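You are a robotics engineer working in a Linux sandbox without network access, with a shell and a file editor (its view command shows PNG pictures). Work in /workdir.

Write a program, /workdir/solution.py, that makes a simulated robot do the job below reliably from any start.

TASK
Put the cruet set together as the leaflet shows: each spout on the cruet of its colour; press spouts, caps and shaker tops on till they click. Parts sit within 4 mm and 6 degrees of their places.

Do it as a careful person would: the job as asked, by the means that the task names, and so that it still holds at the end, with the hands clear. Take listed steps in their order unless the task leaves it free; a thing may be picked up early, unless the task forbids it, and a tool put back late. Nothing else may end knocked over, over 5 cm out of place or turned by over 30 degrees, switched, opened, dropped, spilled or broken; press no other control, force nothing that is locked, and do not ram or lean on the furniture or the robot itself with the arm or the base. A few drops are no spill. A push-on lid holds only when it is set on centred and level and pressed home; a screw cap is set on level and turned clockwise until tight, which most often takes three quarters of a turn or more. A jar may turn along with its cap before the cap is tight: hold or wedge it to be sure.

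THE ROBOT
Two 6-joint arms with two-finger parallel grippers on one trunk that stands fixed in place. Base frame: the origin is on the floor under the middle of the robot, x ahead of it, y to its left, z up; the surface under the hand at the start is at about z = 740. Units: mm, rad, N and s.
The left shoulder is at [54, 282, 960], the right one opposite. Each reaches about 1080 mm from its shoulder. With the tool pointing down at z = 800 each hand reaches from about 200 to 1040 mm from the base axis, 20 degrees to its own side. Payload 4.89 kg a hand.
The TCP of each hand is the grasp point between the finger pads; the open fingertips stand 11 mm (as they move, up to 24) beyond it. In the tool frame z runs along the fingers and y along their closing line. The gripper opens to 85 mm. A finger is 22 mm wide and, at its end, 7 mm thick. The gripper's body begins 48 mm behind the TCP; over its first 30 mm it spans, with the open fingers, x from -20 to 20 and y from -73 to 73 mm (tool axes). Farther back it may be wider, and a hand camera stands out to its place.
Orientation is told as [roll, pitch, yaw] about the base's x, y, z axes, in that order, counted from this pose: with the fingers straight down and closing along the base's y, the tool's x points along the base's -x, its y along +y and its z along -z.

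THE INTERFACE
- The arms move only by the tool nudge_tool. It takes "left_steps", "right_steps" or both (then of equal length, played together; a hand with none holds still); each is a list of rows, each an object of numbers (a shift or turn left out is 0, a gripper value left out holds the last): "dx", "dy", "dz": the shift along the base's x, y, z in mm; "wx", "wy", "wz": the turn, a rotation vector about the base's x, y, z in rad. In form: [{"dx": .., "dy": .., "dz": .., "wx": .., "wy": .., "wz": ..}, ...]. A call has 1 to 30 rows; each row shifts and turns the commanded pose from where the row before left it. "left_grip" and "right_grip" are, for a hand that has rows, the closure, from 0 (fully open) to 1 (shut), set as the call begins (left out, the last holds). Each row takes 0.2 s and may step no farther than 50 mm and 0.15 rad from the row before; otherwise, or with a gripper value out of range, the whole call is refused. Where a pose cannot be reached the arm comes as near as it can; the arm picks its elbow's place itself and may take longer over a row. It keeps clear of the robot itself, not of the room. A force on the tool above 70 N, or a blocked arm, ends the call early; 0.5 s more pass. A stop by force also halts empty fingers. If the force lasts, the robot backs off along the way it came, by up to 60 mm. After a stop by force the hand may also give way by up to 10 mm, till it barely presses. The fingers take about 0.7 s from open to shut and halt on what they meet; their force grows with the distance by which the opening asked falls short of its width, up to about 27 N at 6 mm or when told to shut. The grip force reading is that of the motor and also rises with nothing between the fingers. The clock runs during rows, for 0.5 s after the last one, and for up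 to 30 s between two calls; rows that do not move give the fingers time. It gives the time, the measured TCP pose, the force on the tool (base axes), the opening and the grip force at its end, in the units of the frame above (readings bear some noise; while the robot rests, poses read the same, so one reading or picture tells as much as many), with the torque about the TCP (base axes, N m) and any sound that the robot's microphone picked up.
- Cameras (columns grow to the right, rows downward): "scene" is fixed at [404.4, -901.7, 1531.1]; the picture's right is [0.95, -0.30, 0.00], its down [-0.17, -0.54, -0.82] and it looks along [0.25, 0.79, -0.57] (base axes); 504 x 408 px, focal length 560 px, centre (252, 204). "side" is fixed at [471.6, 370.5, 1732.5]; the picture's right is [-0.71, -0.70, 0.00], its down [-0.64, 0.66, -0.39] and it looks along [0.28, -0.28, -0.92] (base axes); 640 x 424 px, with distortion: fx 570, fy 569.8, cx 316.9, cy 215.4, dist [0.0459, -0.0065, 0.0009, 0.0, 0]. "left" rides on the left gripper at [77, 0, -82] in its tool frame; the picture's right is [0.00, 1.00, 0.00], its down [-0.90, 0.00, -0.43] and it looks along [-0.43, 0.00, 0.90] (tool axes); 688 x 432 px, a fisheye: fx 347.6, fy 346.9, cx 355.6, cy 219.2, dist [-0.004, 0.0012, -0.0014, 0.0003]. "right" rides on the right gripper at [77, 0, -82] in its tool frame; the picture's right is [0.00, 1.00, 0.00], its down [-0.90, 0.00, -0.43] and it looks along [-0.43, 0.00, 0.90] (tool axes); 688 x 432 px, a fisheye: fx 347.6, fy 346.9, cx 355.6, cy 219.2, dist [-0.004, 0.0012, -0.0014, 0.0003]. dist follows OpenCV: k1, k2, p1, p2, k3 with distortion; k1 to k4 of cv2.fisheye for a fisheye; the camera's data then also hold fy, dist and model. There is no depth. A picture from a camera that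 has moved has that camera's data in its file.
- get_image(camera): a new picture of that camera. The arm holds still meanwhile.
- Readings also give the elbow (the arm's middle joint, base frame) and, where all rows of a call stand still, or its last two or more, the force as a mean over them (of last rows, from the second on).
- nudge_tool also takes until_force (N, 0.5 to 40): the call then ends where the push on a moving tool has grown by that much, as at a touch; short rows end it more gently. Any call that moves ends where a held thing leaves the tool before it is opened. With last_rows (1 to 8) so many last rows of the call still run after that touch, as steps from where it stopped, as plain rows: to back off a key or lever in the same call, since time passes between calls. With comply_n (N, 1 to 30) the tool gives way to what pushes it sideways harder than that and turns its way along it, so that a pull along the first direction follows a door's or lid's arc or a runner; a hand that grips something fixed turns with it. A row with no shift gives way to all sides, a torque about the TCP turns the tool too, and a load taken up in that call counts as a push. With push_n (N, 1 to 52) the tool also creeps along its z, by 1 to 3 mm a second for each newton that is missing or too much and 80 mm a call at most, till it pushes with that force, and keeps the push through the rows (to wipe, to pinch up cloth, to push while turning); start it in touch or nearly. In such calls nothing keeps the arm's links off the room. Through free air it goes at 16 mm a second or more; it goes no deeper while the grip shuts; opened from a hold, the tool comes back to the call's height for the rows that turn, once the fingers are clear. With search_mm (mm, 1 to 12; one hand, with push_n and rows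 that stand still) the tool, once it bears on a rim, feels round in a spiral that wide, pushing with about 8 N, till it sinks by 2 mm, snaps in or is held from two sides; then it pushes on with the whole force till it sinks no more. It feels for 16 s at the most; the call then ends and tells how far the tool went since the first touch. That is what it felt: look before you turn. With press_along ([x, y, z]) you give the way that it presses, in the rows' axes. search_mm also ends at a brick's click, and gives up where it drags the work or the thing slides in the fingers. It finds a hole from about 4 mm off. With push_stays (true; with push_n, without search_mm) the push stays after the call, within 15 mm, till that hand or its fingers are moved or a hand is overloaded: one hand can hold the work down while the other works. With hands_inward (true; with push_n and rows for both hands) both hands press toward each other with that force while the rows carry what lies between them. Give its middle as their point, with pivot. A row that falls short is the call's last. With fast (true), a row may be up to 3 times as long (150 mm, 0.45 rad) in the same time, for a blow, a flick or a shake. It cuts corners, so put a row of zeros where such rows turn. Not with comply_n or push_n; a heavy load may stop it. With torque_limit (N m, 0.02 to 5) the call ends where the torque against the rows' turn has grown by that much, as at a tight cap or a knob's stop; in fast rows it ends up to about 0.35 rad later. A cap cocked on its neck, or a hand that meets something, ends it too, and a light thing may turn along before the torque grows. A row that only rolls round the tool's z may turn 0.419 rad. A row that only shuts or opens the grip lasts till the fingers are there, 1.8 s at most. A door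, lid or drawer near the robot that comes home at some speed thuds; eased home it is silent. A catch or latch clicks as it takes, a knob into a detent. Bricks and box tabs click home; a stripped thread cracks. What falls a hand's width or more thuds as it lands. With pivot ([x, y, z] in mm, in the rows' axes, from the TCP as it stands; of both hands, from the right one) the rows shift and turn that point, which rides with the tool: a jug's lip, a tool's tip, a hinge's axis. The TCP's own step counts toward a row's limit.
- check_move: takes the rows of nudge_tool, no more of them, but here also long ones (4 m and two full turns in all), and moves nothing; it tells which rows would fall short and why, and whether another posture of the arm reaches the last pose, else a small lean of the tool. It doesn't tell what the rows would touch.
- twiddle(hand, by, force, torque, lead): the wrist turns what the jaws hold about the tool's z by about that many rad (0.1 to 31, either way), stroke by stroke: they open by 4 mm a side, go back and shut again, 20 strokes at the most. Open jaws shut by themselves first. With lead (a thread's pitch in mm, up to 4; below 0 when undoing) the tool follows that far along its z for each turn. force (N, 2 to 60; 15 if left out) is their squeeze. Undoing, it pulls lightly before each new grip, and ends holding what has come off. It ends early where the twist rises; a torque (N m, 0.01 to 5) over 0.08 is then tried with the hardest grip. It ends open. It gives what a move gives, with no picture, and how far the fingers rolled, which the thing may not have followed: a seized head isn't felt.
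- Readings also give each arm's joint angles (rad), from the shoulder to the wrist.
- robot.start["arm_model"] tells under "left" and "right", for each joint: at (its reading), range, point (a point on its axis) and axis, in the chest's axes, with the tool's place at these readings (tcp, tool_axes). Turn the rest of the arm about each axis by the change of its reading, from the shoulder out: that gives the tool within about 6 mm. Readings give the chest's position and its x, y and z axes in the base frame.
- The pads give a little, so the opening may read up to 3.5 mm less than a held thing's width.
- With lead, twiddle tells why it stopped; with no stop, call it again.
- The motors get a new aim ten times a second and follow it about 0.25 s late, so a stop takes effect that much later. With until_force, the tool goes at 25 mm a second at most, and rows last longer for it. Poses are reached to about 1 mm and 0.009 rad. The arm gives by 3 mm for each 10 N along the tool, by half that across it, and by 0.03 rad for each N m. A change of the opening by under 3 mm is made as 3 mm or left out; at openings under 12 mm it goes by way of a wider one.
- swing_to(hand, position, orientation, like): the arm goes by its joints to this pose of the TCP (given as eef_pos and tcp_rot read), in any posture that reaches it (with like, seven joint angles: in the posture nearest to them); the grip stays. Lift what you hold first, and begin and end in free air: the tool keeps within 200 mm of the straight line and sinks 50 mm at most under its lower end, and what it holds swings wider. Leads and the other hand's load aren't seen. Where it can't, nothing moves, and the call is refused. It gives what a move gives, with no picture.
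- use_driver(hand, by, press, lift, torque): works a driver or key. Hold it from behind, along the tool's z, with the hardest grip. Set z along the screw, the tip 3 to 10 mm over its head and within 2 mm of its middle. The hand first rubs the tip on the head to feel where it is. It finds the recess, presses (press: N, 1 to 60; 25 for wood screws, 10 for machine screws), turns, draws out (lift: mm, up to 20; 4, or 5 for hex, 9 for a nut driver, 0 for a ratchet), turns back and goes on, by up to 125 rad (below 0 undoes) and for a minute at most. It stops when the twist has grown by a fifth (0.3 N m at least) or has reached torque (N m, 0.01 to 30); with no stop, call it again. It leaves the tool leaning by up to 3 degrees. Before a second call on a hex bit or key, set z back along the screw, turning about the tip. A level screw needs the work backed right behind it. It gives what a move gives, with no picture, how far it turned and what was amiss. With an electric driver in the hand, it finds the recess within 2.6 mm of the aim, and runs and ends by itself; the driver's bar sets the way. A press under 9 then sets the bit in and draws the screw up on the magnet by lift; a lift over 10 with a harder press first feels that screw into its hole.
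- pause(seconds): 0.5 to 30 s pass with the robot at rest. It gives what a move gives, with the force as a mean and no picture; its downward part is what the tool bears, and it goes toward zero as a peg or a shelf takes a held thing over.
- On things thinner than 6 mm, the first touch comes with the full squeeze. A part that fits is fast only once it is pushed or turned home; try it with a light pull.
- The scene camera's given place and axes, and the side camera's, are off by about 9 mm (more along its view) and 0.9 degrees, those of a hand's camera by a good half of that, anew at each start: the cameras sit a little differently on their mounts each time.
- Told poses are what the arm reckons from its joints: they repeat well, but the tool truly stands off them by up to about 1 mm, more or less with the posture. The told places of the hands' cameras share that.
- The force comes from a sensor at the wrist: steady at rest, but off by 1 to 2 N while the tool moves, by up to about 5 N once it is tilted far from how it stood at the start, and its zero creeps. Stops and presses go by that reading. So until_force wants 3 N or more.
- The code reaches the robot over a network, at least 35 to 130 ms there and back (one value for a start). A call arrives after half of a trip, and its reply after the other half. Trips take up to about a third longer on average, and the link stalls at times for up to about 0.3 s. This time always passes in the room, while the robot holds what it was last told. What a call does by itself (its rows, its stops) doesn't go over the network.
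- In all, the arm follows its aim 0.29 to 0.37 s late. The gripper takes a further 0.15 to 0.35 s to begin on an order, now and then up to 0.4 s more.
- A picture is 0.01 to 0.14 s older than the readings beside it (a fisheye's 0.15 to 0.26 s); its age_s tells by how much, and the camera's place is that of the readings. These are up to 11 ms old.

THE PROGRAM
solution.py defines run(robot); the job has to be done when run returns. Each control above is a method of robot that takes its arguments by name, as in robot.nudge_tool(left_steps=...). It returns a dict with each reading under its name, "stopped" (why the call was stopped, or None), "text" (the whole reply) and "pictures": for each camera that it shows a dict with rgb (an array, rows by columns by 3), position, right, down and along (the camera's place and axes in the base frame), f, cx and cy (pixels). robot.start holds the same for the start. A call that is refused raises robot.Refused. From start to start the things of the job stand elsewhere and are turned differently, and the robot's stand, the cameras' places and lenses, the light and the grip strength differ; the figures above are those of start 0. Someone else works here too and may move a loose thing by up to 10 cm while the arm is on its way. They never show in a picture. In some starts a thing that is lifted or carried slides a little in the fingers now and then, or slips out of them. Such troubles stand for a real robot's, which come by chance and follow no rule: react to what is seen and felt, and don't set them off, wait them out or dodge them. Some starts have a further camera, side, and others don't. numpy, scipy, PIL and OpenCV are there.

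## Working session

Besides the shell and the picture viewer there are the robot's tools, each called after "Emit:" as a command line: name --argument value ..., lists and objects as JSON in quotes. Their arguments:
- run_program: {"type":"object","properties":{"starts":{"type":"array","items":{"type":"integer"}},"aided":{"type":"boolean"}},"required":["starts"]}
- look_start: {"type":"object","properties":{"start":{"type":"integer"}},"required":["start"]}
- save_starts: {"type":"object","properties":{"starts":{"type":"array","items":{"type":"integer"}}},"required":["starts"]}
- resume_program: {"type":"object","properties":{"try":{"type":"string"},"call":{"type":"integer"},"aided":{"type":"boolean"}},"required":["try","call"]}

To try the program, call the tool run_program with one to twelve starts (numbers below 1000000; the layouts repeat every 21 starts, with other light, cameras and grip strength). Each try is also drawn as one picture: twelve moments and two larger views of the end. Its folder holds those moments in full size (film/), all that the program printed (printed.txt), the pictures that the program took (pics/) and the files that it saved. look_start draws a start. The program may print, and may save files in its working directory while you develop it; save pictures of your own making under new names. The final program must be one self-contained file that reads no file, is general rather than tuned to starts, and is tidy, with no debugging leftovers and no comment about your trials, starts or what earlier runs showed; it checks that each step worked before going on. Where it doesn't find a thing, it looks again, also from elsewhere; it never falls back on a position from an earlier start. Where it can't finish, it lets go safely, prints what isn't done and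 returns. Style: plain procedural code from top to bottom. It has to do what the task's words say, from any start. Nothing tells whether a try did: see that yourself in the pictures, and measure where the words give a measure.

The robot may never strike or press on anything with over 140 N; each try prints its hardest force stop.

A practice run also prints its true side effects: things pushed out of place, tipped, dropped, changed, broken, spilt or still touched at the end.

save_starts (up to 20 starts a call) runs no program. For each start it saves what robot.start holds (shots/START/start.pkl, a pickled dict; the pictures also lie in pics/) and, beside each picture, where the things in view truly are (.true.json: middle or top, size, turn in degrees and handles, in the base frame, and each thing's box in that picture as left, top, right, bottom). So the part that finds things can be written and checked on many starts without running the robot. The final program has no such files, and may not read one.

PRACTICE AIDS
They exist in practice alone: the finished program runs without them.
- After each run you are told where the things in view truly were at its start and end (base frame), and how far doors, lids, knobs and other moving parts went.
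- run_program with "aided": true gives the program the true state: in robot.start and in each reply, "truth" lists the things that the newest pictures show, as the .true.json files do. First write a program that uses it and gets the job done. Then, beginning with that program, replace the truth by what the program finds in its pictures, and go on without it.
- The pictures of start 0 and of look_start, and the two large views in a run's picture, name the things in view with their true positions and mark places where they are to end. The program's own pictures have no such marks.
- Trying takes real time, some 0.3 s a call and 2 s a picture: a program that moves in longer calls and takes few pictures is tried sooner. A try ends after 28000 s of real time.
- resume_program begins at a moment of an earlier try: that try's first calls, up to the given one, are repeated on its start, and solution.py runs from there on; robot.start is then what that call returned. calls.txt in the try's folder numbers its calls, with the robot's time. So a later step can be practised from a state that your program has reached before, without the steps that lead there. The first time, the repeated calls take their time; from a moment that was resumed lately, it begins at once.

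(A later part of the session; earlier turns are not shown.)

```bash
cd /workdir && sed -n 561,1130p solution.py
```

```text
def opening():
    return float(reading('gripper_width'))


def measured_pose():
    return reading('eef_pos'), Rotation.from_euler('xyz', reading('tcp_rot')).as_matrix() @ POINTING_DOWN


def posture(place, axes):
    """For a tool pose: the wrist's distance from the shoulder, the last joint's angle, the heading, the wrist's z."""
    side = 1 if state['hand'] == 'left' else -1
    wrist = place - 242 * axes[:, 2] - state['shoulder']
    bearing = np.arctan2(wrist[1], wrist[0]) + side * np.arcsin(min(1.0, 134 / np.hypot(*wrist[:2])))
    link = np.cross(axes[:, 2], heading(bearing + np.pi / 2))
    link /= np.linalg.norm(link)
    wrist = wrist - 100 * link
    roll = np.arctan2(np.cross(link, axes[:, 0]) @ axes[:, 2], -link @ axes[:, 0])
    return np.hypot(wrist @ heading(bearing), wrist[2]), roll, bearing, wrist[2] + state['shoulder'][2]


def reachable(place, axes, farthest=802):
    """Whether the working arm gets to this pose and keeps clear of the table, the chest and the parked arm."""
    distance, roll, _, height = posture(place, axes)
    wrist = place - 242 * axes[:, 2]
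    return (150 < distance < farthest and abs(roll) < 2.9 and height > TABLE + 145
            and min(place[0], wrist[0]) > CHEST_CLEARANCE - 30 and apart(wrist, PARKING) > 270)


def bearing_at(place):
    """The tool's yaw at which, pointing down at this place, the last joint is in the middle of its range."""
    return posture(at_height(place, 900), POINTING_DOWN)[2]


def send(rows, **options):
    """Plays rows of (shift, turn), keeping track of the pose, of clicks and of the held part. Tells whether all ran."""
    hand = state['hand']
    for first in range(0, len(rows), 30):
        part = rows[first:first + 30]
        steps = [dict(zip(('dx', 'dy', 'dz', 'wx', 'wy', 'wz'), map(float, row))) for row in part]
        state['reply'] = reply = state['robot'].nudge_tool(**{f'{hand}_steps': steps}, **options)
        sounds = ' '.join(line for line in reply['text'].split('\n') if line.startswith('heard'))
        state['clicked'] |= 'snap' in sounds or 'click' in sounds
        if 'left the tool' in reply['text']:
            state['reply'] = state['robot'].pause(seconds=1.0)
        if state['held'] and opening() < 3:
            state['held'], state['last seen'] = None, at_height(reading('eef_pos'), TABLE)
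        if reply['stopped'] or 'out of reach' in reply['text']:
            state['place'], state['axes'] = measured_pose()
            return False
        for row in part:
            state['place'], state['axes'] = state['place'] + row[:3], turn(row[3:]) @ state['axes']
    return True


def angles_of(place, axes):
    """The tool's roll, pitch and yaw, with the yaw counted so that the last joint stays within its range."""
    roll, pitch, yaw = Rotation.from_matrix(axes @ POINTING_DOWN).as_euler('xyz')
    middle = sum(posture(place, axes)[1:3])
    return np.array([roll, pitch, middle + (yaw - middle + np.pi) % (2 * np.pi) - np.pi])


def drawn_in(place, axes):
    """The place itself, or the nearest one toward the shoulder that the arm reaches with these axes."""
    inward = at_height(state['shoulder'] - place, 0) / apart(state['shoulder'], place)
    while posture(place, axes)[0] > 810 and apart(state['shoulder'], place) > 400:
        place = place + 3 * inward
    return place


def rows_through(poses, step=45.0):
    """Rows that take the tool from its commanded pose through these poses in straight lines."""
    rows = []
    place, axes = state['place'], state['axes']
    for goal, goal_axes in poses:
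        start, first, last = place, angles_of(place, axes), angles_of(goal, goal_axes)
        count = int(max(np.linalg.norm(goal - start) / step, np.linalg.norm(last - first) / 0.125)) + 1
        for s in np.arange(1, count + 1) / count:
            r = tool_axes(*(first + s * (last - first))[::-1])
            p = goal if s == 1 else drawn_in(start + s * (goal - start), r)
            row = np.r_[p - place, Rotation.from_matrix(r @ axes.T).as_rotvec()]
            pieces = int(max(np.linalg.norm(row[:3]) / 49, np.linalg.norm(row[3:]) / 0.148)) + 1
            rows += [row / pieces] * pieces
            place, axes = p, r
    return rows


def move(*poses, step=45.0, still=0, **options):
    """Moves through the poses and rests there for some rows. Tells whether it arrived."""
    arrived = send(rows_through(poses, step) + [np.zeros(6)] * still, **options)
    if arrived and still >= 2:
        place, axes = measured_pose()
        state['place'] = state['place'] + 0.6 * (place - state['place'])
        state['axes'] = turn(0.5 * Rotation.from_matrix(axes @ state['axes'].T).as_rotvec()) @ state['axes']
    return arrived


def shift(by, **options):
    return move((state['place'] + by, state['axes']), **options)


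def grip(width):
    """The option that sets the fingers to this opening as a move begins."""
    return {f"{state['hand']}_grip": float(np.clip(1 - width / 85.2, 0, 1))}


def set_opening(width):
    send([np.zeros(6)], **grip(width))


def look():
    """A picture from the hand camera. The arm has to be at rest."""
    picture = state['robot'].get_image(camera=state['hand'])['pictures'][state['hand']]
    return make_view(picture, reading('eef_pos'), opening())


def take_hand(hand):
    state['hand'] = hand
    model = state['robot'].start['arm_model'][hand]
    state['shoulder'] = np.array(state['robot'].start['chest position']) + model['point'][0]
    state['place'], state['axes'] = measured_pose()


def play_of(part):
    """The room to leave under a carried part, which may slide down between the pads."""
    return 24 if part['shape'] == 'bottle' else 14


def clear_height():
    """The TCP's height at which the fingers and what they hold pass over everything."""
    top = max([TRAY_FLOOR + height_of('bottle')] + [part['place'][2] + height_of(part['shape']) for part in seated()])
    held = state['held']
    return top + (max(42, play_of(held) - (state['axes'] @ held['place'])[2]) if held else 44)


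def travel(place, axes, height, **options):
    """Goes up to this height, over to the place and down to it."""
    start, start_axes = state['place'], state['axes']
    over = drawn_in(at_height(place, max(height, place[2])), axes)
    poses = [(over, axes)] + [(place, axes)] * bool(np.linalg.norm(over - place) > 1)
    if start[2] < height - 1:
        poses.insert(0, (drawn_in(at_height(start, height), start_axes), start_axes))
    return move(*poses, **options)


def look_at(target, distance, yaw=0.0, pitch=0.15):
    """A picture of the target from this far off, or from as near as the arm gets. yaw is counted from the arm's."""
    axes = tool_axes(bearing_at(target) + yaw, pitch)
    place = target - axes @ (CAMERA_PLACE + distance * np.array([-0.31, 0, 0.95]))
    height = clear_height()
    place = np.array([max(place[0], CHEST_CLEARANCE + max(0, 242 * axes[0, 2])), place[1], max(place[2], height)])
    travel(drawn_in(place, axes), axes, height, still=3, **({} if state['held'] else grip(85.2)))
    return look()


# ---------------------------------------------------------------- what is where

def seated(stand=None):
    """The parts that are in the stand, in the base frame."""
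    stand = stand or state['stand']
    return [dict(part, place=stand['place'] + stand['axes'] @ part['place'], axes=stand['axes'] @ part['axes'])
            for part in state['seated']]


def known(but=None):
    """All known things but this one."""
    items = [state['stand'], *state['trays'].values(), *seated(), *state['loose']]
    return [item for item in items
            if not but or item['shape'] != but['shape'] or apart(item['place'], but['place']) > 12]


def tray_under(place):
    return next((tray for tray in state['trays'].values() if beside(tray, place) < 0), None)


def back_of(tray):
    return tray['axes'][:, 1] * np.sign(tray['axes'][:, 1] @ (tray['place'] - state['shoulder']))


def clips():
    """The clips on the grey tray in which the dividers stand at first."""
    return [thing('clip', tray['place'] + x * tray['axes'][:, 0] + y * back_of(tray) + 4 * UP, tray['axes'])
            for name, tray in state['trays'].items() if name == 'grey' for x in (-45, 45) for y in (0, 55, 110)]


def on_floor(place):
    """The point under this place on the floor of the stand or of a tray, or on the table."""
    floor = STAND_FLOOR if beside(state['stand'], place) < 0 else TRAY_FLOOR if tray_under(place) else TABLE
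    return at_height(place, state['stand']['place'][2] + floor - TABLE)


def rested(item):
    """The thing raised or lowered so that it rests on the floor under its middle."""
    return dict(item, place=item['place'] + (on_floor(middle_of(item))[2] - rims_of(item)[:, 2].min()) * UP)


def find_stand(robot):
    """Finds the stand, beginning where the scene camera is aimed, and measures the hand camera's mount on it."""
    scene = robot.start['pictures']['scene']
    eye, along = np.array(scene['position'], float), np.array(scene['along'], float)
    aim = eye + along * (TABLE - eye[2]) / along[2]
    for aside, yaw in ((0, 0), (0, 1.2), (250, 0), (-250, 0), (500, 0), (-500, 0)):
        centre = aim + aside * heading(bearing_at(aim) + np.pi / 2)
        view = look_at(centre, 450, yaw)
        guesses = [search(view, dict(guess, place=guess['place'] + lift * UP), 10, 2, (-0.03, 0, 0.03))
                   for guess in spot(view, 'stand', centre, 330, 4) for lift in (-12, 0, 12)]
        stand = best_of(fit([view], guess, [5, 5, 5, 0, 0, 0.05]) for guess in guesses)
        if stand['score'] < 0.25:
            continue
        stand['place'] = at_height(stand['place'], TABLE)
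        views = [look_at(stand['place'] + 40 * UP, 205, yaw, pitch)
                 for yaw, pitch in ((-1.8, 0), (-0.6, -0.35), (0, 0.1), (0.6, 0.35), (1.8, 0))]
        mount, stand, miss = fit_mount(views, stand)
        worst = min(measure(mounted(view, mount), stand)['score'] for view in views)
        if miss < 0.3 and worst > 0.3:
            state['mount'], state['stand'] = mount, stand
            return True
    return False


def stand_from_afar(yaw):
    """The likeliest pose of the stand in a new view from farther off, the same way round as before."""
    old = state['stand']
    view = look_at(old['place'], 330, yaw)
    guesses = [dict(guess, axes=guess['axes'] @ spin(np.pi * (guess['axes'][:, 0] @ old['axes'][:, 0] < 0)))
               for guess in spot(view, 'stand', old['place'], 150, 5)]
    return best_of(measure(view, guess, 5, seated(guess) + in_hand(view), (-0.02, 0, 0.02))
                   for guess in guesses + [old])


def follow_stand(view):
    """Measures the stand in this view or, if it is not where it was, from farther off. Tells whether it was seen."""
    others = seated() + state['loose'] + in_hand(view)
    near = fit([view], state['stand'], [1, 1, 0, 0, 0, 0.01], others)
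    moved = measure(view, state['stand'], 6, others, (-0.02, 0, 0.02))
    stand, needed = (near, 0.24) if near['score'] > 0.8 * moved['score'] else (moved, 0.28)
    for yaw in (0, 1.0, -1.0):
        if stand['score'] < needed:
            stand, needed = stand_from_afar(yaw), 0.25
    if stand['score'] >= needed:
        state['stand'] = stand
    return stand['score'] >= needed


def redness(view, tray):
    """The logarithm of red to green on the greenest quarter of a tray's floor."""
    grid = np.linspace(-1, 1, 21)
    floor = np.array([[120 * x, 140 * y, 4] for x in grid for y in grid])
    pixels = project(view, tray['place'] + floor @ tray['axes'].T)
    red, green, _ = sample(view['rgb'], pixels[sample(clear_mask(view), pixels) > 0.99]).T + 1.0
    return np.percentile(np.log(red / green), 25)


def find_trays():
    """Finds the teal and the grey tray, which lie on opposite sides of the stand."""
    centre = state['stand']['place']
    trays = []
    for yaw, pitch in ((0, 0.15), (0.6, 0), (-0.6, 0), (1.5, 0.2)):
        view = look_at(centre, 480, yaw, pitch)
        guesses = [measure(view, guess, 8, yaws=(-0.02, 0, 0.02)) for guess in spot(view, 'tray', centre, 450, 8)]
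        trays += [dict(tray, redness=redness(view, tray)) for tray in guesses
                  if tray['score'] > 0.22 and tray['count'] > 400 and 190 < apart(tray['place'], centre) < 430]
        pairs = [(teal, grey) for teal in trays for grey in trays if teal['redness'] < grey['redness'] - 0.15
                 and apart(teal['place'], grey['place']) > 0.88 * sum(apart(t['place'], centre) for t in (teal, grey))]
        if pairs:
            teal, grey = max(pairs, key=lambda pair: sum(tray['score'] * tray['count'] for tray in pair))
            state['trays'].update(teal=teal, grey=grey)
            return


def lay_out_table():
    """Notes the middle of the work, with x pointing away from the robot, and the room of the leaflet behind it."""
    middle, yaw = state['stand']['place'], bearing_at(state['stand']['place'])
    if state['trays']:
        teal, grey = state['trays']['teal']['place'], state['trays']['grey']['place']
        back = np.cross(teal - grey, UP)
        back *= np.sign(back @ heading(yaw))
        middle, yaw = (teal + grey) / 2, np.arctan2(back[1], back[0])
    state['table'] = dict(place=middle, axes=spin(yaw))
    state['easel'] = thing('easel', middle + 315 * heading(yaw), spin(yaw + np.pi / 2))


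def on_table(back, left):
    return state['table']['place'] + state['table']['axes'] @ [back, left, 0]


def follow_tray(name, views):
    """Measures a tray anew, near where it was or else anywhere in the first of these views."""
    old = state['trays'][name]
    for guesses in ([old], spot(views[0], 'tray', old['place'], 130, 3)):
        tray = best_of(measure(view, guess, 8, state['loose'], (-0.03, 0, 0.03)) for view in views for guess in guesses)
        if tray['score'] > 0.25:
            state['trays'][name] = tray
            return


def still_wanted(shape):
    done = [part['name'] for part in state['seated']]
    return [step for step in STEPS if step['shape'] == shape and step['name'] not in done]


def crowded(part, others):
    """Whether another thing takes up the room of this one."""
    room = SOLIDS[part['shape']][0][3] - 2
    return any(distance_to(other, middle_of(part)) < room for other in others if other['shape'] != 'tray')


def upright_guesses(view, shape, centre):
    """Things of this shape that seem to stand near the centre, on a floor or on the stand's rim."""
    tray = tray_under(centre) if shape in DIVIDERS else None
    mark, stand, guesses = MARKS[shape][0][0], state['stand'], []
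    for guess in spot(view, shape, on_floor(centre), 200, len(still_wanted(shape)) + 5, tray):
        place = on_sight(view, guess['place'] + mark * UP, on_floor(guess['place'])[2] + mark)
        guesses.append(dict(guess, place=on_floor(place)))
    if apart(stand['place'], centre) < 150:
        guesses += spot(view, shape, stand['place'] + height_of('stand') * UP, 100, 3)
    return guesses


def score_in(views, part, others):
    """How well a part, as it stands, shows in each of two views."""
    fits = [fit([view], part, [0.7, 0.7, 0, 0, 0, 0.01 * bool(PERIOD[part['shape']])], others) for view in views]
    scores = [each['score'] for each in fits if each['count']] or [0]
    return min(scores) - 0.12 * (len(scores) < 2)


def standing(views, shape, centre, old):
    """Things of this shape that stand near the centre, lids perhaps upside down, and show alike in both views."""
    others, (expected, unexpected) = known(), NEEDED_SCORES[shape]
    found = [dict(part, score=score_in(views, part, others)) for part in old if upright(part)]
    found = [part for part in found if part['score'] > expected]
    first_sight = any(kind_of(step) not in state['shades'] for step in still_wanted(shape))
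    yaws = np.arange(0, np.pi / 2, 0.13) if shape == 'bottle' else [0.0]
    for view in views:
        for guess in upright_guesses(view, shape, centre):
            guess = measure(view, guess, 3, others, yaws)
            if shape in DIVIDERS:
                guess = measure(view, search(view, guess, 1, 1, others=others, stretch=45), 1, others)
            shade = shade_of(views, guess, others)
            if shade is None or crowded(guess, others) or not hue_fits(shape, shade):
                continue
            needed = expected if first_sight and tray_under(guess['place']) else unexpected
            for pose, least in [(guess, needed)] + [(upside_down(guess), 0.3)] * (shape in ('top', 'cap')):
                score = score_in(views, pose, others)
                if score > least:
                    found.append(dict(pose, score=score, shade=shade))
    return found


def survey(centre, shapes, yaw=0.0):
    """Looks at a place from two sides and notes the parts of these shapes that stand there. Gives the views."""
    views = [look_at(centre, 310, yaw, 0.05), look_at(centre, 310, yaw + 0.9, 0.3)]
    for name, tray in state['trays'].items():
        if apart(tray['place'], centre) < 150:
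            follow_tray(name, views)
    for shape in [shape for shape in shapes if still_wanted(shape)]:
        old, parts = [part for part in state['loose'] if part['shape'] == shape], []
        state['loose'] = [part for part in state['loose'] if part['shape'] != shape]
        for part in ranked(standing(views, shape, centre, old)):
            before = next((other for other in old if apart(other['place'], part['place']) < 15), part)
            if (upright(part) or not upright(before)) and not crowded(part, parts):
                parts.append(dict(part, shade=before['shade']))
        parts += [part for part in old if apart(part['place'], centre) > 170
                  and all(apart(part['place'], other['place']) > 15 for other in parts)]
        colours = [step.get('colour') for step in still_wanted(shape)]
        costs = np.array([[(shade_gap(part['shade'], COLOURS[colour]) ** 2 if colour else 0) - 0.3 * part['score']
                           for colour in colours] for part in parts]).reshape(-1, len(colours))
        for k, c in zip(*linear_sum_assignment(np.minimum(costs, 0.4))):
            if costs[k, c] < 0.4:
                state['loose'].append(dict(parts[k], colour=colours[c]))
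                state['shades'].setdefault((shape, colours[c]), parts[k]['shade'])
    return views


def patches(views, maps, shape, centre, count):
    """Places near the centre, low down or on the stand, that stand out in these maps and hold no known thing."""
    size = {'cap': 6, 'top': 9, 'spout': 9, 'bottle': 17}.get(shape, 13)
    grid = np.arange(-200, 201, 2.5)
    ys, zs, xs = np.meshgrid(grid, np.arange(size, 125, 10), grid)
    points = at_height(centre, TABLE) + np.stack([xs, ys, zs], axis=-1)
    scores = patch_scores(views, maps, points, size / 2.2)
    scores[(zs > size + 25) & (beside(state['stand'], points) > 10)] = -1
    scores[(points - state['table']['place']) @ state['table']['axes'][:, 0] < -215] = -1
    for other in known():
        near = np.linalg.norm(points - middle_of(other), axis=-1) < radius_of(other['shape'])
        scores[near] -= distance_to(other, points[near]) < 0
    places = []
    for _ in range(count):
        places.append(points[np.unravel_index(scores.argmax(), scores.shape)])
        scores[np.linalg.norm((points - places[-1]) * [1, 1, 0.5], axis=-1) < 2.5 * size] = -1
    return places


def tumbled(views, shape, place):
    """Rough poses, tipped over in various ways, of a thing of this shape near this place. The likeliest come first."""
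    size, by_stand = radius_of(shape), beside(state['stand'], place) < 30
    step, others, guesses = np.clip(size / 9, 1.5, 4), known(), []
    for tip in TIPS[shape]:
        leaning = tip[1] if shape in DIVIDERS else np.sin(tip[0]) > 0.1
        yaws = np.arange(0, (2 * np.pi if leaning else PERIOD[shape]) + 0.01, 1.6 * step / size)
        low = middle_of(rested(tipped(shape, place, *tip)))[2]
        for z in [low] + [place[2]] * bool(by_stand and place[2] > low + 15):
            level = shape != 'bottle' and z == low and not tip[1]
            for view in views[:1 if shape in DIVIDERS else 2]:
                guess = dict(tipped(shape, on_sight(view, place, z), *tip), level=level)
                guesses.append(search(view, guess, 0.4 * size + 5, step, yaws, others))
    return ranked(guesses)


def lying_at(views, shape, shade, place, hints=()):
    """The likeliest pose, of any kind, of a thing of this shape and shade near this place. Score 0 if there is none."""
    others, guesses, fits = known(), [*tumbled(views, shape, place)[:5], *hints], []
    for guess in guesses + [dict(guess, level=False) for guess in guesses if guess['level'] and shape in DIVIDERS]:
        spread = [5, 5, 1, 0.02, 0.02, 0.15] if guess['level'] else [5, 5, 5, 0.15, 0.15, 0.15]
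        for reaches in ((9, 6), (6, 4), (4, 2.5, 1.5)):
            if shape in DIVIDERS:
                guess = search(views[0], guess, 1, 1, (0, np.pi), others, stretch=40)
            guess = fit(views, guess, spread, others, reaches=reaches)
        fits.append(guess)
    if shape in ('bottle', 'spout'):
        fits += [refined(views, guess, others) for guess in ranked(fits)[:2]]
    for guess in ranked(fits):
        seen, rims = shade_of(views, guess, others), rims_of(guess)
        alike = seen is not None and shade_gap(seen, shade) < 0.25 + 0.25 * np.hypot(*shade[:2])
        free = (all(distance_to(other, rims).min() > -4 for other in others) and rims[:, 2].min() > TABLE - 4
                and beside(state['easel'], rims).min() > -60
                and not crowded(guess, [other for other in others if other['shape'] == shape or shape in DIVIDERS]))
        if alike and free:
            return dict(guess, shade=shade)
    return dict(score=0.0)


def divider_places(views, shape, centre):
    """Places near the centre where edges of no known thing look like those of a divider, flat or on edge."""
    places = []
    for view in views:
        mask = clear_mask(view).copy()
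        for item in known():
            for pixel in project(view, item['place'] + outline(view, item, step=1.5)[0] @ item['axes'].T):
                cv2.circle(mask, np.round(pixel).astype(int), 2, 0, -1)
        for marks, level, count in ((FLAT_MARKS, 0, 3), (MARKS, 0, 3), (MARKS, 42, 1)):
            guesses = spot(dict(view, clear=mask), shape, on_floor(centre) + level * UP, 200, count, marks=marks)
            places += [(rank, guess['place'] + (marks[shape][0][0] - 3) * UP) for rank, guess in enumerate(guesses)]
    return [place for _, place in sorted(places, key=lambda each: each[0])]


def fallen_guesses(views, shape, shade, centre):
    """The two likeliest poses of a part that lies near the centre, from patches of its shade and from strange edges."""
    places, guesses = patches(views, [likeness(view, shade) for view in views], shape, centre, 8), []
    if shape in DIVIDERS:
        places = divider_places(views, shape, centre) + places[:4]
    else:
        places[2:2] = patches(views, [strange_edges(view, known() + clips()) for view in views], shape, centre, 4)
    for place in places:
        guesses.append(lying_at(views, shape, shade, place))
        if guesses[-1]['score'] > (0.2 if shape == 'bottle' else 0.3):
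            break
    guesses = ranked(guess for guess in guesses if guess['score'] > 0.15)
    return guesses[:1] + [guess for guess in guesses if apart(middle_of(guess), middle_of(guesses[0])) > 15][:1]


def find_fallen(views, kind, centre):
    """Looks for a part of this kind that lies near the centre, and notes it if a nearer look bears it out."""
    shape, shade = kind[0], state['shades'][kind]
    for guess in fallen_guesses(views, shape, shade, centre):
        near = [look_at(middle_of(guess), 200, yaw, pitch) for yaw, pitch in ((0, 0.25), (-0.8, -0.25), (0.8, -0.25))]
        part = lying_at(near, shape, shade, middle_of(guess), [guess])
        if part['score'] > (0.13 if shape == 'bottle' else 0.165):
            axes = spin(yaw_of(part['axes'])) if part['axes'][2, 2] > 0.995 else part['axes']
            state['loose'].append(dict(part, axes=axes, colour=kind[1]))
            return


def kind_of(part):
    return part['shape'], part.get('colour')


def missing(kind):
    """Whether fewer loose parts of this kind are known than are still wanted."""
    wanted = sum(kind_of(step) == kind for step in still_wanted(kind[0]))
    return sum(kind_of(part) == kind for part in state['loose']) < wanted


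def loose_part(step):
    """A loose part for this step, a stray one first. If one of its kind is missing, looks round for that."""
    kind, home = kind_of(step), 'teal' if step['shape'] in TRAYS['teal'] else 'grey'
    places = [state.pop('last seen')] * 2 if 'last seen' in state else []
    places += [state['trays'][home]['place']] if state['trays'] else []
    places += [on_table(-40, left) for left in (0, 200, -200, 400, -400)]
    for place in places:
        if missing(kind):
            views = survey(place, TRAYS[home], -0.5 * (state['searches'] % 4))
            state['searches'] += 1
            if missing(kind) and kind in state['shades']:
                find_fallen(views, kind, place)
    return min((part for part in state['loose'] if kind_of(part) == kind), default=None, key=lambda part: (
        upright(part), bool(tray_under(part['place'])), apart(part['place'], state['shoulder'])))


# ---------------------------------------------------------------- taking hold

def hand_points(width):
    """Points on the fingers, the gripper's body, the camera and the wrist, in the tool frame."""
    boxes = [(box, 5) for box in hand_boxes(width)[::3]] + [(box, 9) for box in hand_boxes(width)]
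    boxes += [((-20, 20, -45, 45, -78, -48), 14), ((-40, 40, -45, 45, -160, -78), 20),
              ((55, 105, -24, 24, -120, -70), 12), ((-45, 45, -45, 45, -290, -160), 30)]
    grids = [np.meshgrid(*[np.linspace(a, b, int((b - a) / step) + 2) for a, b in np.reshape(box, (3, 2))])
             for box, step in boxes]
    return np.vstack([np.reshape(grid, (3, -1)).T for grid in grids])


def room_for(points, place, axes, others):
    """How far these points of the hand stay from other things, and those behind the fingers from the table."""
    world = place + points @ axes.T
    extent = np.linalg.norm((world - place)[:, :2], axis=1).max() + 30
    gaps = [distance_to(other, world).min() for other in others
            if other['shape'] != 'tray' and apart(other['place'], place) < radius_of(other['shape']) + extent]
    above = world[world[:, 2] > state['stand']['place'][2] + 7]
    gaps += [distance_to(other, above).min() + 1 for other in others if other['shape'] == 'tray']
    return min(gaps + [world[points[:, 2] < -20, 2].min() - TRAY_FLOOR - 8])


def grasp_place(part, axes, along=0.0):
    """Where the TCP has to be to hold an upright part with the tool at these axes."""
    height, width = GRIPS[part['shape']][:2]
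    tips = part['place'] + part['axes'] @ [along, 0, height + 11 * abs(axes[:, 0] @ part['axes'][:, 2])]
    return tips - fingertip(width) * axes[:, 2]


def seat_for(step, support, yaw=0.0):
    return thing(step['shape'], support['place'] + support['axes'] @ step['foot'],
                 support['axes'] @ spin(step.get('yaw', 0.0) + yaw))


def support_of(step):
    return state['stand'] if step['on'] == 'stand' else next(part for part in seated() if part['name'] == step['on'])


def plan_grasp(part, step):
    """Chooses a hold that suits both the part's place and its seat. None if the arm does not reach them."""
    shape, support = part['shape'], support_of(step)
    yaws = np.arange(0, 2 * np.pi - 0.01, np.pi if shape in DIVIDERS else np.pi / 12)
    turns = np.arange(0, 2 * np.pi - 0.01, PERIOD[shape] or np.pi / 12)
    now = posture(state['place'], state['axes'])[1]

    def poses(item, pitch, along, rise):
        result = {}
        for k, yaw in enumerate(yaws):
            axes = item['axes'] @ tool_axes(yaw, pitch)
            place = grasp_place(item, axes, along)
            if reachable(place, axes) and reachable(place + rise * UP, axes, 808):
                result[k] = place, axes, posture(place, axes)[1]
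        return result

    plans = []
    for pitch in (0, 0.15, 0.3, 0.45) + ((-0.15, -0.3) if len(yaws) > 2 else ()):
        for along in (0, 54, -54) if shape == 'long' else [0]:
            takes = poses(part, pitch, along, 50)
            puts = {}
            for turned in turns:
                if PERIOD[shape] or not puts:
                    puts[turned] = poses(seat_for(step, support, turned), pitch, along, 60)
                for k, take in takes.items():
                    put = puts[turned].get(k) if PERIOD[shape] else puts[0].get((k + round(turned * 12 / np.pi)) % 24)
                    if put:
                        cost = (4 * abs(pitch) - 1.5 * min(pitch, 0) + abs(along) / 20 + 0.25 * abs(take[2] - now)
                                + 0.4 * abs(put[2] - take[2]) + 0.1 * abs(put[2]))
                        plans.append((cost, dict(yaw=yaws[k], pitch=pitch, along=along, turn=turned), take, put))
    hands = hand_points(GRIPS[shape][2]), hand_points(GRIPS[shape][1] + 8)
    neighbours = known(part), known(support if shape in LIDS else part)
```

```bash
cd /workdir && sed -n 1131,1725p solution.py
```

```text
    rooms, best = {}, (np.inf, None)
    for cost, plan, take, put in sorted(plans, key=lambda plan: plan[0]):
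        if cost > best[0]:
            break
        for pose, points, others in zip((take, put), hands, neighbours):
            if id(pose) not in rooms:
                rooms[id(pose)] = room_for(points, *pose[:2], others)
            cost += max(0, 5 - rooms[id(pose)]) ** 2 / 6
        if cost < best[0]:
            best = cost, dict(plan, cost=cost)
    return best[1]


def forget(part):
    state['loose'] = [other for other in state['loose'] if other is not part]
    state['last seen'] = part['place']


def pick_up(part, plan):
    """Goes over the part, measures it there and takes it. Tells whether it is held."""
    shape = part['shape']
    height, width, wide, _ = GRIPS[shape]
    down, up = height_of(shape) - height, part['axes'][:, 2]
    axes = part['axes'] @ tool_axes(plan['yaw'], plan['pitch'])
    hover = grasp_place(part, axes, plan['along']) + (down + 22) * up
    if shape in DIVIDERS:
        hover += 50 * axes[:, 1] * np.sign(axes[:, 1] @ (state['shoulder'] - hover))
    forget(part)
    if not travel(hover, axes, clear_height(), still=3, **grip(wide)):
        return False
    view, yaws = look(), (-0.06, -0.03, 0, 0.03, 0.06) if PERIOD[shape] else [0]
    near, moved = (measure(view, part, radius, known(), yaws) for radius in (5, 15))
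    found = moved if moved['score'] > near['score'] + 0.08 else near
    if found['score'] < 0.12 or (shape in DIVIDERS and crowded(found, state['loose'])):
        return False
    axes = found['axes'] @ tool_axes(plan['yaw'], plan['pitch'])
    place = grasp_place(found, axes, plan['along'])
    move((place + (down + 8) * up, axes), step=25, still=2)
    if move((place + (down + 3) * up, axes), (place, axes), step=8, still=1, until_force=8):
        set_opening(0)
        if abs(opening() - width) < 4:
            offset = axes.T @ (found['place'] - measured_pose()[0]) * [1, 0, 1]
            state['held'] = dict(found, place=offset, axes=axes.T @ found['axes'], turn=plan['turn'])
            shift(14 * up, step=7)
            return bool(state['held'])
        set_opening(wide)
    shift(50 * up)
    return False


def in_hand(view):
    """A list of what the fingers hold, in the base frame."""
    held = state['held']
    return [dict(held, place=view['tcp'] + view['tool'] @ held['place'], axes=view['tool'] @ held['axes'],
                 pivot=view['tcp'] + 14 * view['tool'][:, 2])] if held else []


def note_held(view, found):
    if found['score'] > 0.17:
        tool = view['tool']
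        state['held'].update(place=tool.T @ (found['place'] - view['tcp']), axes=tool.T @ found['axes'])


def measure_divider(view, play):
    """Measures how far the held divider has slid lengthwise, which its ends show, and how it lies across."""
    expected = in_hand(view)[0]
    points, ways = outline(view, expected)
    ends = np.abs(ways[:, 1]) > 0.9
    slides = np.arange(-play, play + 0.1, 0.25)
    shifts = slides[:, None] * expected['axes'][:, 0]
    scores = edge_score(view, expected, points[ends], ways[ends], shifts) if ends.any() else 0
    guess = dict(expected, place=expected['place'] + shifts[np.argmax(scores - 0.03 * (slides / play) ** 2)])
    found = fit([view], guess, [0.4, 0.5, 0.7, 0, 0, 0.006], frame=expected['axes'])
    note_held(view, found)


def slid_pose(view, expected, tilts, sideways):
    """The best fit of the held part as it may have slid up or down, twisted, tilted and slid sideways in the pads."""
    tool = view['tool']
    frame = np.c_[np.cross(tool[:, 1], UP), tool[:, 1], UP]
    slides = np.array([[x, 0, z] for x in sideways for z in np.arange(-12, 8.1, 1.0)])
    twists = np.arange(-0.24, 0.25, 0.04) if PERIOD[expected['shape']] else [0]
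    best = (-np.inf, expected)
    for tilt in tilts:
        rotation = turn(tilt * tool[:, 1])
        for twist in twists:
            guess = dict(expected, place=expected['pivot'] + rotation @ (expected['place'] - expected['pivot']),
                         axes=rotation @ expected['axes'] @ spin(twist))
            points, ways = outline(view, guess, step=2.5)
            if len(points) >= 12:
                scores = edge_score(view, guess, points, ways, slides @ frame.T, 1.3)
                scores -= 0.006 * np.abs(slides).sum(1) + 0.1 * abs(twist) + 0.3 * abs(tilt)
                if scores.max() > best[0]:
                    best = scores.max(), dict(guess, place=guess['place'] + frame @ slides[scores.argmax()])
    return fit([view], best[1], [0.4, 0.3, 1, 0, 0.004, 0.02 * (len(twists) > 1)], frame=frame)


def measure_held(view, in_doubt):
    """Measures how a bottle or lid sits between the pads. A large slide has to show clearly to be believed."""
    expected = in_hand(view)[0]
    foot = min(SOLIDS[expected['shape']], key=lambda solid: abs(2 * solid[2] - view['opening']))[0]
    tips = (view['tcp'] + fingertip(view['opening']) * view['tool'][:, 2] - expected['place'])[2]
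    if foot > 10 and tips < foot:
        expected['place'] = expected['place'] - (foot + 4 - tips) * UP
        note_held(view, dict(expected, score=1))
    found = slid_pose(view, expected, [0], [0])
    if in_doubt or found['score'] < 0.2:
        free = slid_pose(view, expected, np.arange(-0.24, 0.25, 0.06), np.arange(-6, 6.1, 0.75))
        if free['score'] > max(0.25, 1.15 * found['score'] + 0.04):
            found = free
    note_held(view, found)


def tool_for(seat):
    """The tool's pose that brings the held part to this pose."""
    axes = seat['axes'] @ state['held']['axes'].T
    return seat['place'] - axes @ state['held']['place'], axes


def let_go():
    """Opens the fingers a little and lifts them clear."""
    shape = state['held']['shape']
    state['held'] = None
    set_opening(max(GRIPS[shape][1], opening()) + 8)
    move((state['place'] + 12 * UP, state['axes']), (drawn_in(state['place'] + 48 * UP, state['axes']), state['axes']),
         step=20, still=3)


# ---------------------------------------------------------------- standing fallen parts up

def room_at(part, others):
    """How much more room a part has round it than it needs to stand level and to be taken again."""
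    rims = rims_of(part)
    gaps = [np.abs(beside(tray, rims)).min() - 8 for name, tray in state['trays'].items() if name == 'teal']
    gaps += [beside(tray, rims).min() - 8 for name, tray in state['trays'].items() if name == 'grey']
    gaps += [distance_to(other, rims).min() - 22 for other in others if other['shape'] not in HOLLOWS]
    return min(gaps + [beside(state['stand'], rims).min() - 30])


def set_down(pitch):
    """Puts the held part on a free spot of the table or the teal tray, with the tool at this pitch, and gives it."""
    held, others = state['held'], known() + [state['easel']]
    options = []
    for yaw in np.arange(0, 2 * np.pi, np.pi / 6):
        axes = tool_axes(yaw, pitch)
        low = (rims_of(held) @ axes.T)[:, 2].min()
        for site in [on_floor(on_table(x, y)) for x in range(-120, 121, 30) for y in range(-390, 391, 30)]:
            place = at_height(site - axes @ middle_of(held), site[2] - low)
            if reachable(place, axes, 760) and reachable(at_height(place, 950), axes):
                cost = (abs(apart(place, state['shoulder']) - 600) / 200 + 0.3 * abs(posture(place, axes)[1])
                        + (held['shape'] in LIDS and not tray_under(site)))
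                options.append((cost, place, axes))
    points, best = hand_points(opening() + 10), (-np.inf, state['place'], state['axes'])
    for _, place, axes in sorted(options, key=lambda option: option[0]):
        part = dict(held, place=place + axes @ held['place'], axes=axes @ held['axes'])
        room = room_at(part, others)
        if room > best[0]:
            room = min(room, room_for(points, place, axes, others) - 3)
        if room > best[0] and abs(part['axes'][2, 2]) < 0.5:
            room = min(room, 3.5 - plan_rescue(part)['cost'])
        if room > best[0]:
            best = room, place, axes
        if room > 0:
            break
    _, place, axes = best
    travel(place + 25 * UP, axes, clear_height() + 40)
    if state['held']:
        move((place - 12 * UP, axes), step=5, until_force=6)
    if not state['held']:
        return None
    let_go()
    axes, middle = axes @ held['axes'], place + axes @ middle_of(held)
    part = dict(held, axes=spin(yaw_of(axes)) if axes[2, 2] > 0.85 else axes)
    state['loose'].append(rested(dict(part, place=middle - part['axes'][:, 2] * height_of(part['shape']) / 2)))
    return state['loose'][-1]


def holds_on(part):
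    """The holds to try on a fallen part: the tool's axes, the point held, the pitch for setting it down and a cost."""
    shape, axes = part['shape'], part['axes']
    if shape in DIVIDERS:
        across = heading(yaw_of(axes) + np.pi / 2)
        if axes[2, 2] < -0.1:
            across = axes[:, 2] * np.sign(axes[:, 2] @ across)
        frame = np.c_[axes[:, 0], across, np.cross(axes[:, 0], across)]
        return [(frame @ tool_axes(yaw, pitch), middle_of(part) + along * axes[:, 0], 0.0, abs(along) / 20 + abs(pitch))
                for along in (0, 10, -10, 20, -20) for yaw in (0, np.pi) for pitch in (0, 0.3, -0.3)]
    middle = part['place'] + 0.6 * SOLIDS[shape][0][1] * axes[:, 2]
    holds = [(tool_axes(yaw), middle, 0.0, 6) for yaw in np.arange(0, 2 * np.pi, np.pi / 12) if shape == 'cap']
    for angle in np.arange(-3.15, 3.1, 0.15):
        pitch = np.clip(angle, -0.6, 1.1)
        stands = abs(angle - pitch) < (0.45 if shape in LIDS else 0.15)
        pitch = pitch if stands else angle - np.sign(angle) * np.pi / 2
        cost = 0.5 * pitch ** 2 + (2 * abs(angle - pitch) if stands else 4)
        if -0.61 < pitch < 1.11:
            holds += [(axes @ tool_axes(twist, angle), middle, pitch, cost)
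                      for twist in np.arange(0, 2 * np.pi - 0.01, PERIOD[shape] or np.pi / 12)]
    return holds


def plan_rescue(part, ignored=()):
    """Chooses a hold on a fallen part, and the pitch at which it will stand, or else lie in a better place."""
    shape = part['shape']
    _, top, _, half, _ = SOLIDS[shape][0]
    others = [other for other in known(part) if all(other is not each for each in ignored)] + clips() + [state['easel']]
    best = dict(cost=np.inf, room=-np.inf)
    for axes, middle, pitch, cost in holds_on(part):
        width = np.abs(axes[:, 1] @ part['axes']) @ [0, 2 * half, top] if shape in DIVIDERS else 2 * half
        tips = middle + (6 if shape in LIDS else 10) * axes[:, 2]
        too_low = max(0, on_floor(middle)[2] + 0.5 + np.abs(axes[2, :2]) @ [11.5, width / 2 + 8] - tips[2])
        place = tips - (fingertip(width) + too_low / max(0.3, -axes[2, 2])) * axes[:, 2]
        cost += 4 * (1 + axes[2, 2]) + 30 * axes[2, 1] ** 2
        if axes[2, 2] < -0.35 and cost < best['cost'] and reachable(place, axes) and reachable(place + 50 * UP, axes):
            for wide in (width + 20, width + 10):
                room = room_for(hand_points(wide), place, axes, others)
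                total = cost + max(0, 3 - room) ** 2 / 4 + 5 / (wide - width) + abs(axes[2, 1]) * (wide - width) / 4
                if total < best['cost']:
                    best = dict(place=place, axes=axes, pitch=pitch, width=width, wide=wide, room=room, cost=total)
    return best


def drag(part, axes, by):
    """Presses lightly on a fallen part with shut fingers and drags it along."""
    place = at_height(middle_of(part), rims_of(part)[:, 2].max()) - fingertip(0) * axes[:, 2]
    note_tray()
    if travel(place + 15 * UP, axes, clear_height(), **grip(0)) and not shift(-30 * UP, step=4, until_force=4):
        shift(by, step=3, push_n=4)
    shift(30 * UP)


def make_room(part, plan):
    """Drags a fallen part within reach or away from a wall, or sets a part beside it aside. Tells whether it tried."""
    middle, movable = middle_of(part), [other for other in state['loose'] if upright(other)]
    free = plan_rescue(part, movable)
    if free['cost'] == np.inf:
        drag(part, tool_axes(bearing_at(middle), -0.45), -50 * heading(bearing_at(middle)))
    elif free['cost'] + 1.5 < plan['cost']:
        points = hand_points(free['wide'])
        other = min(movable, key=lambda other: room_for(points, free['place'], free['axes'], [other]))
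        hold = plan_grasp(other, dict(still_wanted(other['shape'])[0], on='stand', foot=(0, 0, 100)))
        if not hold:
            return False
        if pick_up(other, hold):
            set_down(hold['pitch'])
    elif part['shape'] in DIVIDERS and state['searches'] % 3:
        across = heading(yaw_of(part['axes']) + np.pi / 2)
        drag(part, plan['axes'], 15 * max((across, -across), key=lambda way: min(
            distance_to(other, middle + np.outer(np.arange(15, 32), way)).min() for other in known(part))))
    else:
        return False
    return True


def change_to_faces():
    """The right hand holds the divider by its end while the left one changes its hold from the edges to the faces."""
    held, first, second = state['held'], tool_axes(0, 0, np.pi / 4), tool_axes(np.pi / 2, -np.pi / 4)
    inward, top = second[:, 2], -second[:, 0]
    flat = max((first @ turn([0, -np.pi / 2, 0]) @ spin(yaw) for yaw in (0, np.pi)),
               key=lambda axes: -top @ axes @ held['axes'][2])
    travel(*tool_for(thing(held['shape'], HANDOVER - 17 * flat[:, 2], flat)), HANDOVER[2], still=3)
    state['held'] = None
    if opening() > 20:
        end = HANDOVER - (SOLIDS[held['shape']][0][2] - 22 + fingertip(6)) * inward
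        axes = tool_axes(*np.sign(state['axes'][1, 0]) * np.array([-np.pi / 2, -np.pi / 4]))
        take_hand('right')
        move((end - 55 * inward, first), **grip(50))
        move((end, first), step=12, until_force=10)
        set_opening(0)
        if 3 < opening() < 12:
            take_hand('left')
            set_opening(55)
            move((HANDOVER + 85 * top, axes))
            take_hand('right')
            send([np.r_[0, 0, 0, Rotation.from_matrix(second @ first.T).as_rotvec() / 12]] * 12)
            take_hand('left')
            move((HANDOVER + (4 + fingertip(6)) * top, axes), step=12, until_force=10, **grip(35))
            set_opening(0)
            take_hand('right')
        set_opening(opening() + 20)
        shift(-60 * inward)
        move((PARKING, tool_axes(0)))
        take_hand('left')
    by_faces = dict(held, place=np.array([0, 0, 21 + fingertip(6)]), axes=POINTING_DOWN)
    state['held'] = None if opening() < 3 else by_faces if opening() < 20 else held


def stand_up(part):
    """Takes a fallen part and sets it down on a free spot: upright, or turned as far as one hold allows."""
    plan = plan_rescue(part)
    cramped = plan['room'] < 0 and make_room(part, plan)
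    forget(part)
    if cramped or plan['cost'] > 12:
        return
    place, axes = plan['place'], plan['axes']
    if travel(at_height(place, rims_of(part)[:, 2].max() + 45), axes, clear_height() + 40, **grip(plan['wide'])):
        move((place, axes), step=8, until_force=7)
        set_opening(0)
        if abs(opening() - plan['width']) < 5:
            offset = axes.T @ (part['place'] - measured_pose()[0])
            offset[1] -= (axes.T @ (middle_of(part) - measured_pose()[0]))[1]
            state['held'] = dict(part, place=offset, axes=axes.T @ part['axes'])
        else:
            set_opening(plan['wide'])
    shift(30 * UP, step=10)
    if state['held'] and part['shape'] in DIVIDERS:
        change_to_faces()
    if state['held']:
        set_down(plan['pitch'])


# ---------------------------------------------------------------- putting parts in

def press(force, lowest):
    """Presses down harder and harder, till a click, this force or this height, then eases off."""
    idle = reading('wrist_force')[2]
    for _ in range(15):
        push = reading('wrist_force')[2] - idle
        if state['clicked'] or push > force or reading('eef_pos')[2] < lowest:
            break
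        shift(-np.clip(0.5 * (force - push), 3, 8 if push < 4 else 3) * UP, step=4)
    if state['place'][2] < reading('eef_pos')[2] - 2:
        move((at_height(state['place'], reading('eef_pos')[2] - 0.5), state['axes']))


def hover_by(seat):
    """Takes the held part over its seat, a lid a little aside so that it does not hide its neck."""
    shape = seat['shape']
    place, axes = tool_for(seat)
    place = place + (GRIPS[shape][3] + play_of(seat)) * UP
    if shape in LIDS:
        place = at_height(place - (SOLIDS[shape][0][2] + 12) * heading(yaw_of(axes)), max(place[2], clear_height() - 4))
    travel(drawn_in(place, axes), axes, clear_height() if apart(state['place'], place) > 100 else place[2], still=3)


def show_end(seat):
    """Holds a divider over the stand so that the camera sees its end against the stand's floor."""
    held, half = state['held'], SOLIDS[seat['shape']][0][2]
    end = held['place'] + held['axes'] @ [half * np.sign(held['axes'][0, 0]), 0, 17]
    for tilt in (0, -0.15, 0.15, -0.3, 0.3, -0.45):
        axes = tool_for(seat)[1] @ turn([0, tilt, 0])
        ray = axes @ (end - CAMERA_PLACE)
        behind = seat['place'] + (half - 30) * heading(yaw_of(axes))
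        place = behind + ray * (65 + 2 * half * abs(tilt)) / ray[2] - axes @ end
        if reachable(place, axes, 808):
            break
    travel(drawn_in(place, axes), axes, clear_height() if apart(state['place'], place) > 120 else place[2], still=3)


def aim_at_seat(step, in_doubt):
    """Hovers by the seat with the part, and measures the part and what is to carry it. Gives the seat, or None."""
    shape, turned = step['shape'], state['held']['turn']
    for last in (False, False, True):
        if shape in DIVIDERS:
            show_end(seat_for(step, state['stand'], turned))
            if state['held']:
                measure_divider(look(), 8 if in_doubt else 4)
        if state['held']:
            hover_by(seat_for(step, support_of(step), turned))
        if not state['held']:
            break
        view = look()
        if shape not in DIVIDERS:
            measure_held(view, in_doubt)
        if shape in LIDS:
            support = support_of(step)
            found = measure(view, support, 3, known(support) + in_hand(view))
            if found['score'] > 0.15:
                return seat_for(step, found, turned)
        seen = follow_stand(view)
        if not state['held']:
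            break
        if seen and shape not in LIDS and (last or apart(view['tcp'], reading('eef_pos')) < 2):
            return seat_for(step, state['stand'], turned)
    return None


def level_on_rim(step):
    """Presses the held divider on the stand's wall that runs the same way. This sets it level between the pads."""
    wall = (np.sign(step['foot'][0]) * 87, 0, 46)
    if step['shape'] == 'long':
        wall = (0, 59 * np.sign(state['stand']['axes'][:, 1] @ (state['shoulder'] - state['stand']['place'])), 46)
    rim = seat_for(dict(step, foot=wall), state['stand'], state['held']['turn'])
    place, axes = tool_for(rim)
    travel(place + 30 * UP, axes, place[2] + 35)
    if not move((place - 14 * UP, axes), step=4, until_force=9) and state['held']:
        state['held']['place'] = state['held']['place'] - (reading('eef_pos')[2] - place[2]) * UP @ axes


def put_in(step):
    """Lowers the held part lightly into its seat. Gives the seat with how far short of it the part is, or None."""
    shape, depth = step['shape'], GRIPS[step['shape']][3]
    spacing = 0.7 if shape in DIVIDERS else 1.2
    for tries, aside in enumerate(((0, 0), (0, 0), (1, 0), (-1, 0), (0, 1), (0, -1))):
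        seat = aim_at_seat(step, tries > 0)
        if seat is None:
            return None
        place, axes = tool_for(seat)
        place = place + spacing * seat['axes'] @ [*aside, 0]
        state['clicked'] = False
        move((at_height(place, state['place'][2]), axes), (place + (depth + 9) * UP, axes),
             (place + (depth + 5) * UP, axes), step=15, still=2)
        move((place + (depth + 2) * UP, axes), (place - 5 * UP, axes), step=3.5, until_force=4)
        short = reading('eef_pos')[2] - place[2]
        if state['held'] and (shape in LIDS or 1.5 < short < 10):
            press(11 if shape == 'cap' and short < 4 else 7, place[2] - 3)
        if not state['held']:
            return None
        short = reading('eef_pos')[2] - place[2]
        if state['clicked'] or short < 5.5:
            return dict(seat, short=short)
        move((at_height(state['place'], place[2] + depth + 10), axes), step=12)
        if shape in DIVIDERS and state['held']:
            level_on_rim(step)
        if not state['held']:
            return None
    return None


def check_seated(seat):
    """Looks at the part in its seat, if need be from a second side. Gives it as it was found there, or None."""
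    for yaw in (None, 1.2):
        view = look() if yaw is None else look_at(middle_of(seat), 170, yaw)
        found = measure(view, seat, 2, [] if seat['shape'] in DIVIDERS else known())
        if found['score'] > 0.15:
            return found
    return None


def press_home(part):
    """Presses on a part's top with shut fingers, a lid till it clicks. Gives how far short of its seat it stays."""
    lid = part['shape'] in LIDS
    top = part['place'] + (height_of(part['shape']) + 1.3 * lid) * UP
    axes = tool_axes(yaw_of(state['axes'] @ POINTING_DOWN))
    if not reachable(top + 50 * UP, axes):
        axes = state['axes']
    edge = 9 * np.clip(axes[2, 0] / 0.14, -1, 1) * axes[:, 0]
    place = top + edge - fingertip(0) * axes[:, 2] + 2 * abs(axes[2, 0]) * UP
    move((at_height(place, state['place'][2]), axes), still=2, **grip(12 * (part['shape'] == 'bottle')))
    move((place + 14 * UP, axes), step=15)
    move((place + 3 * UP, axes), step=5, until_force=6)
    press(34 if lid else 12, place[2] - 8)
    short = reading('eef_pos')[2] - place[2]
    move((drawn_in(place + 28 * UP, axes), axes))
    return short


# ---------------------------------------------------------------- the grey tray

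def note_tray():
    """Notes where the grey tray belongs, before anything is done that moves it."""
    if state['trays']:
        state.setdefault('tray home', dict(state['trays']['grey']))


def slide_tray(goal):
    """Pinches the grey tray by its near rim and slides it to this pose."""
    tray = state['trays']['grey']
    back = back_of(tray)
    rim = tray['place'] - 148 * back + 7 * UP
    axes = min((tool_axes(np.arctan2(back[1], back[0]) + side * np.pi / 2) for side in (1, -1)),
               key=lambda axes: abs(posture(rim, axes)[1]))
    place, rotation = rim + fingertip(4) * UP, spin(np.arcsin(np.cross(back, back_of(goal))[2]))
    travel(place + 22 * UP, axes, clear_height(), **grip(22))
    if move((place, axes), step=8, until_force=5):
        set_opening(0)
        if 2 < opening() < 7:
            move((goal['place'] + rotation @ (place - tray['place']), rotation @ axes), step=10, still=1)
            for item in [part for part in state['loose'] if tray_under(part['place']) is tray] + [tray]:
                item.update(place=at_height(state['place'] + rotation @ (item['place'] - place), item['place'][2]),
                            axes=rotation @ item['axes'])
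        set_opening(20)
    shift(40 * UP)


def put_tray_back():
    """Slides the grey tray to where it belongs, if the work has moved it."""
    for yaw in (0, 0.9, -0.9, 0):
        if 'tray home' in state:
            follow_tray('grey', [look_at(state['trays']['grey']['place'], 330, yaw)])
            tray, home = state['trays']['grey'], state['tray home']
            if apart(tray['place'], home['place']) < 15 and back_of(tray) @ back_of(home) > 0.99:
                del state['tray home']
            else:
                slide_tray(home)


def bring_within_reach():
    """Slides the grey tray nearer, as far as that gives a better hold of the dividers and keeps clear of the stand."""
    tray, stand = state['trays']['grey'], state['stand']
    back = back_of(tray)
    dividers = [part for part in state['loose'] if part['shape'] in DIVIDERS and tray_under(part['place']) is tray]
    corners = stand['place'] + ring(8, 93, 65, 0, 8)[0] @ stand['axes'].T
    costs = {}
    for distance in range(0, 140, 10):
        if distance and distance_to(dict(tray, place=tray['place'] - distance * back), corners).min() < 6:
            break
        plans = [plan_grasp(dict(part, place=part['place'] - distance * back), still_wanted(part['shape'])[0])
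                 for part in dividers]
        costs[distance] = sum(plan['cost'] if plan else 20 for plan in plans) + distance / 30 + 3 * bool(distance)
    distance = min(costs, key=costs.get)
    if distance:
        note_tray()
        slide_tray(dict(tray, place=tray['place'] - (distance + 4) * back))


# ---------------------------------------------------------------- the job

def do_step(step):
    """Fetches a part and seats it, beginning anew if it is lost or sits badly. Tells whether it is in its seat."""
    for tries in range(9):
        part = loose_part(step)
        if part and not upright(part):
            stand_up(part)
            continue
        plan = part and plan_grasp(part, step)
        if not plan:
            return False
        seat = pick_up(part, plan) and put_in(step)
        if not seat:
            if state['held'] and tries and step['shape'] in ('top', 'cap'):
                state['held'] = upside_down(state['held'])
            laid = state['held'] and set_down(plan['pitch'])
            if laid and upright(laid):
                forget(laid)
            continue
        let_go()
        state['last seen'] = on_floor(seat['place'])
        found, short = check_seated(seat), seat['short']
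        home = state['clicked'] if step['shape'] in LIDS else short < 1.5
        for _ in range(2):
            if found and not home:
                short = press_home(found)
                home = state['clicked'] if step['shape'] in LIDS else -5 < short < 2.5
        if home or (found and -5 < short < 2.5):
            stand, found = state['stand'], found or seat
            state['seated'].append(thing(step['shape'], (found['place'] - stand['place']) @ stand['axes'],
                                         stand['axes'].T @ found['axes'], name=step['name'], home=home))
            del state['last seen']
            return True
        if found and short > 0:
            state['loose'].append(dict(found, place=found['place'] + short * UP, colour=step.get('colour'),
                                       shade=part['shade']))
    return False


def report():
    """Looks the set over from two sides and prints what is not done."""
    views = [look_at(state['stand']['place'] + 80 * UP, 230, yaw) for yaw in (1.0, 0)]
    parts = {part['name']: part for part in seated()}
    unseen = [name for name, part in parts.items() if part['shape'] in LIDS
              and best_of(measure(view, part, 3, known(part)) for view in views)['score'] < 0.13]
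    faults = {'Not done': [step['name'] for step in STEPS if step['name'] not in parts],
              'In place, but no click was heard': [name for name, part in parts.items() if not part['home']],
              'Not seen in its place at the end': unseen}
    for fault, names in faults.items():
        if names:
            print(f"{fault}: {', '.join(names)}.")
    if not any(faults.values()):
        print('The cruet set is put together.')


def assemble():
    """Finds the parts and seats them one after the other, as far as that succeeds."""
    if state['trays']:
        for name, shapes in TRAYS.items():
            survey(state['trays'][name]['place'], shapes)
        bring_within_reach()
    for step in STEPS:
        if not do_step(step):
            return
        if step['shape'] == 'long':
            put_tray_back()


def run(robot):
    state.update(robot=robot, reply=robot.start, mount=np.zeros(6), held=None, clicked=False, stand=None, trays={},
                 loose=[], seated=[], shades={}, searches=0)
    take_hand('right')
    move((PARKING, tool_axes(0)))
    take_hand('left')
    if not find_stand(robot):
        print('Nothing is done: the stand was not found.')
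        return
    find_trays()
    lay_out_table()
    try:
        assemble()
    except robot.Refused as reason:
        print(f'The robot refused a move: {reason}')
        take_hand('left')
        if state['held']:
            set_down(0.0)
    put_tray_back()
    report()
    move((drawn_in(state['place'] + 120 * UP, state['axes']), state['axes']))
```

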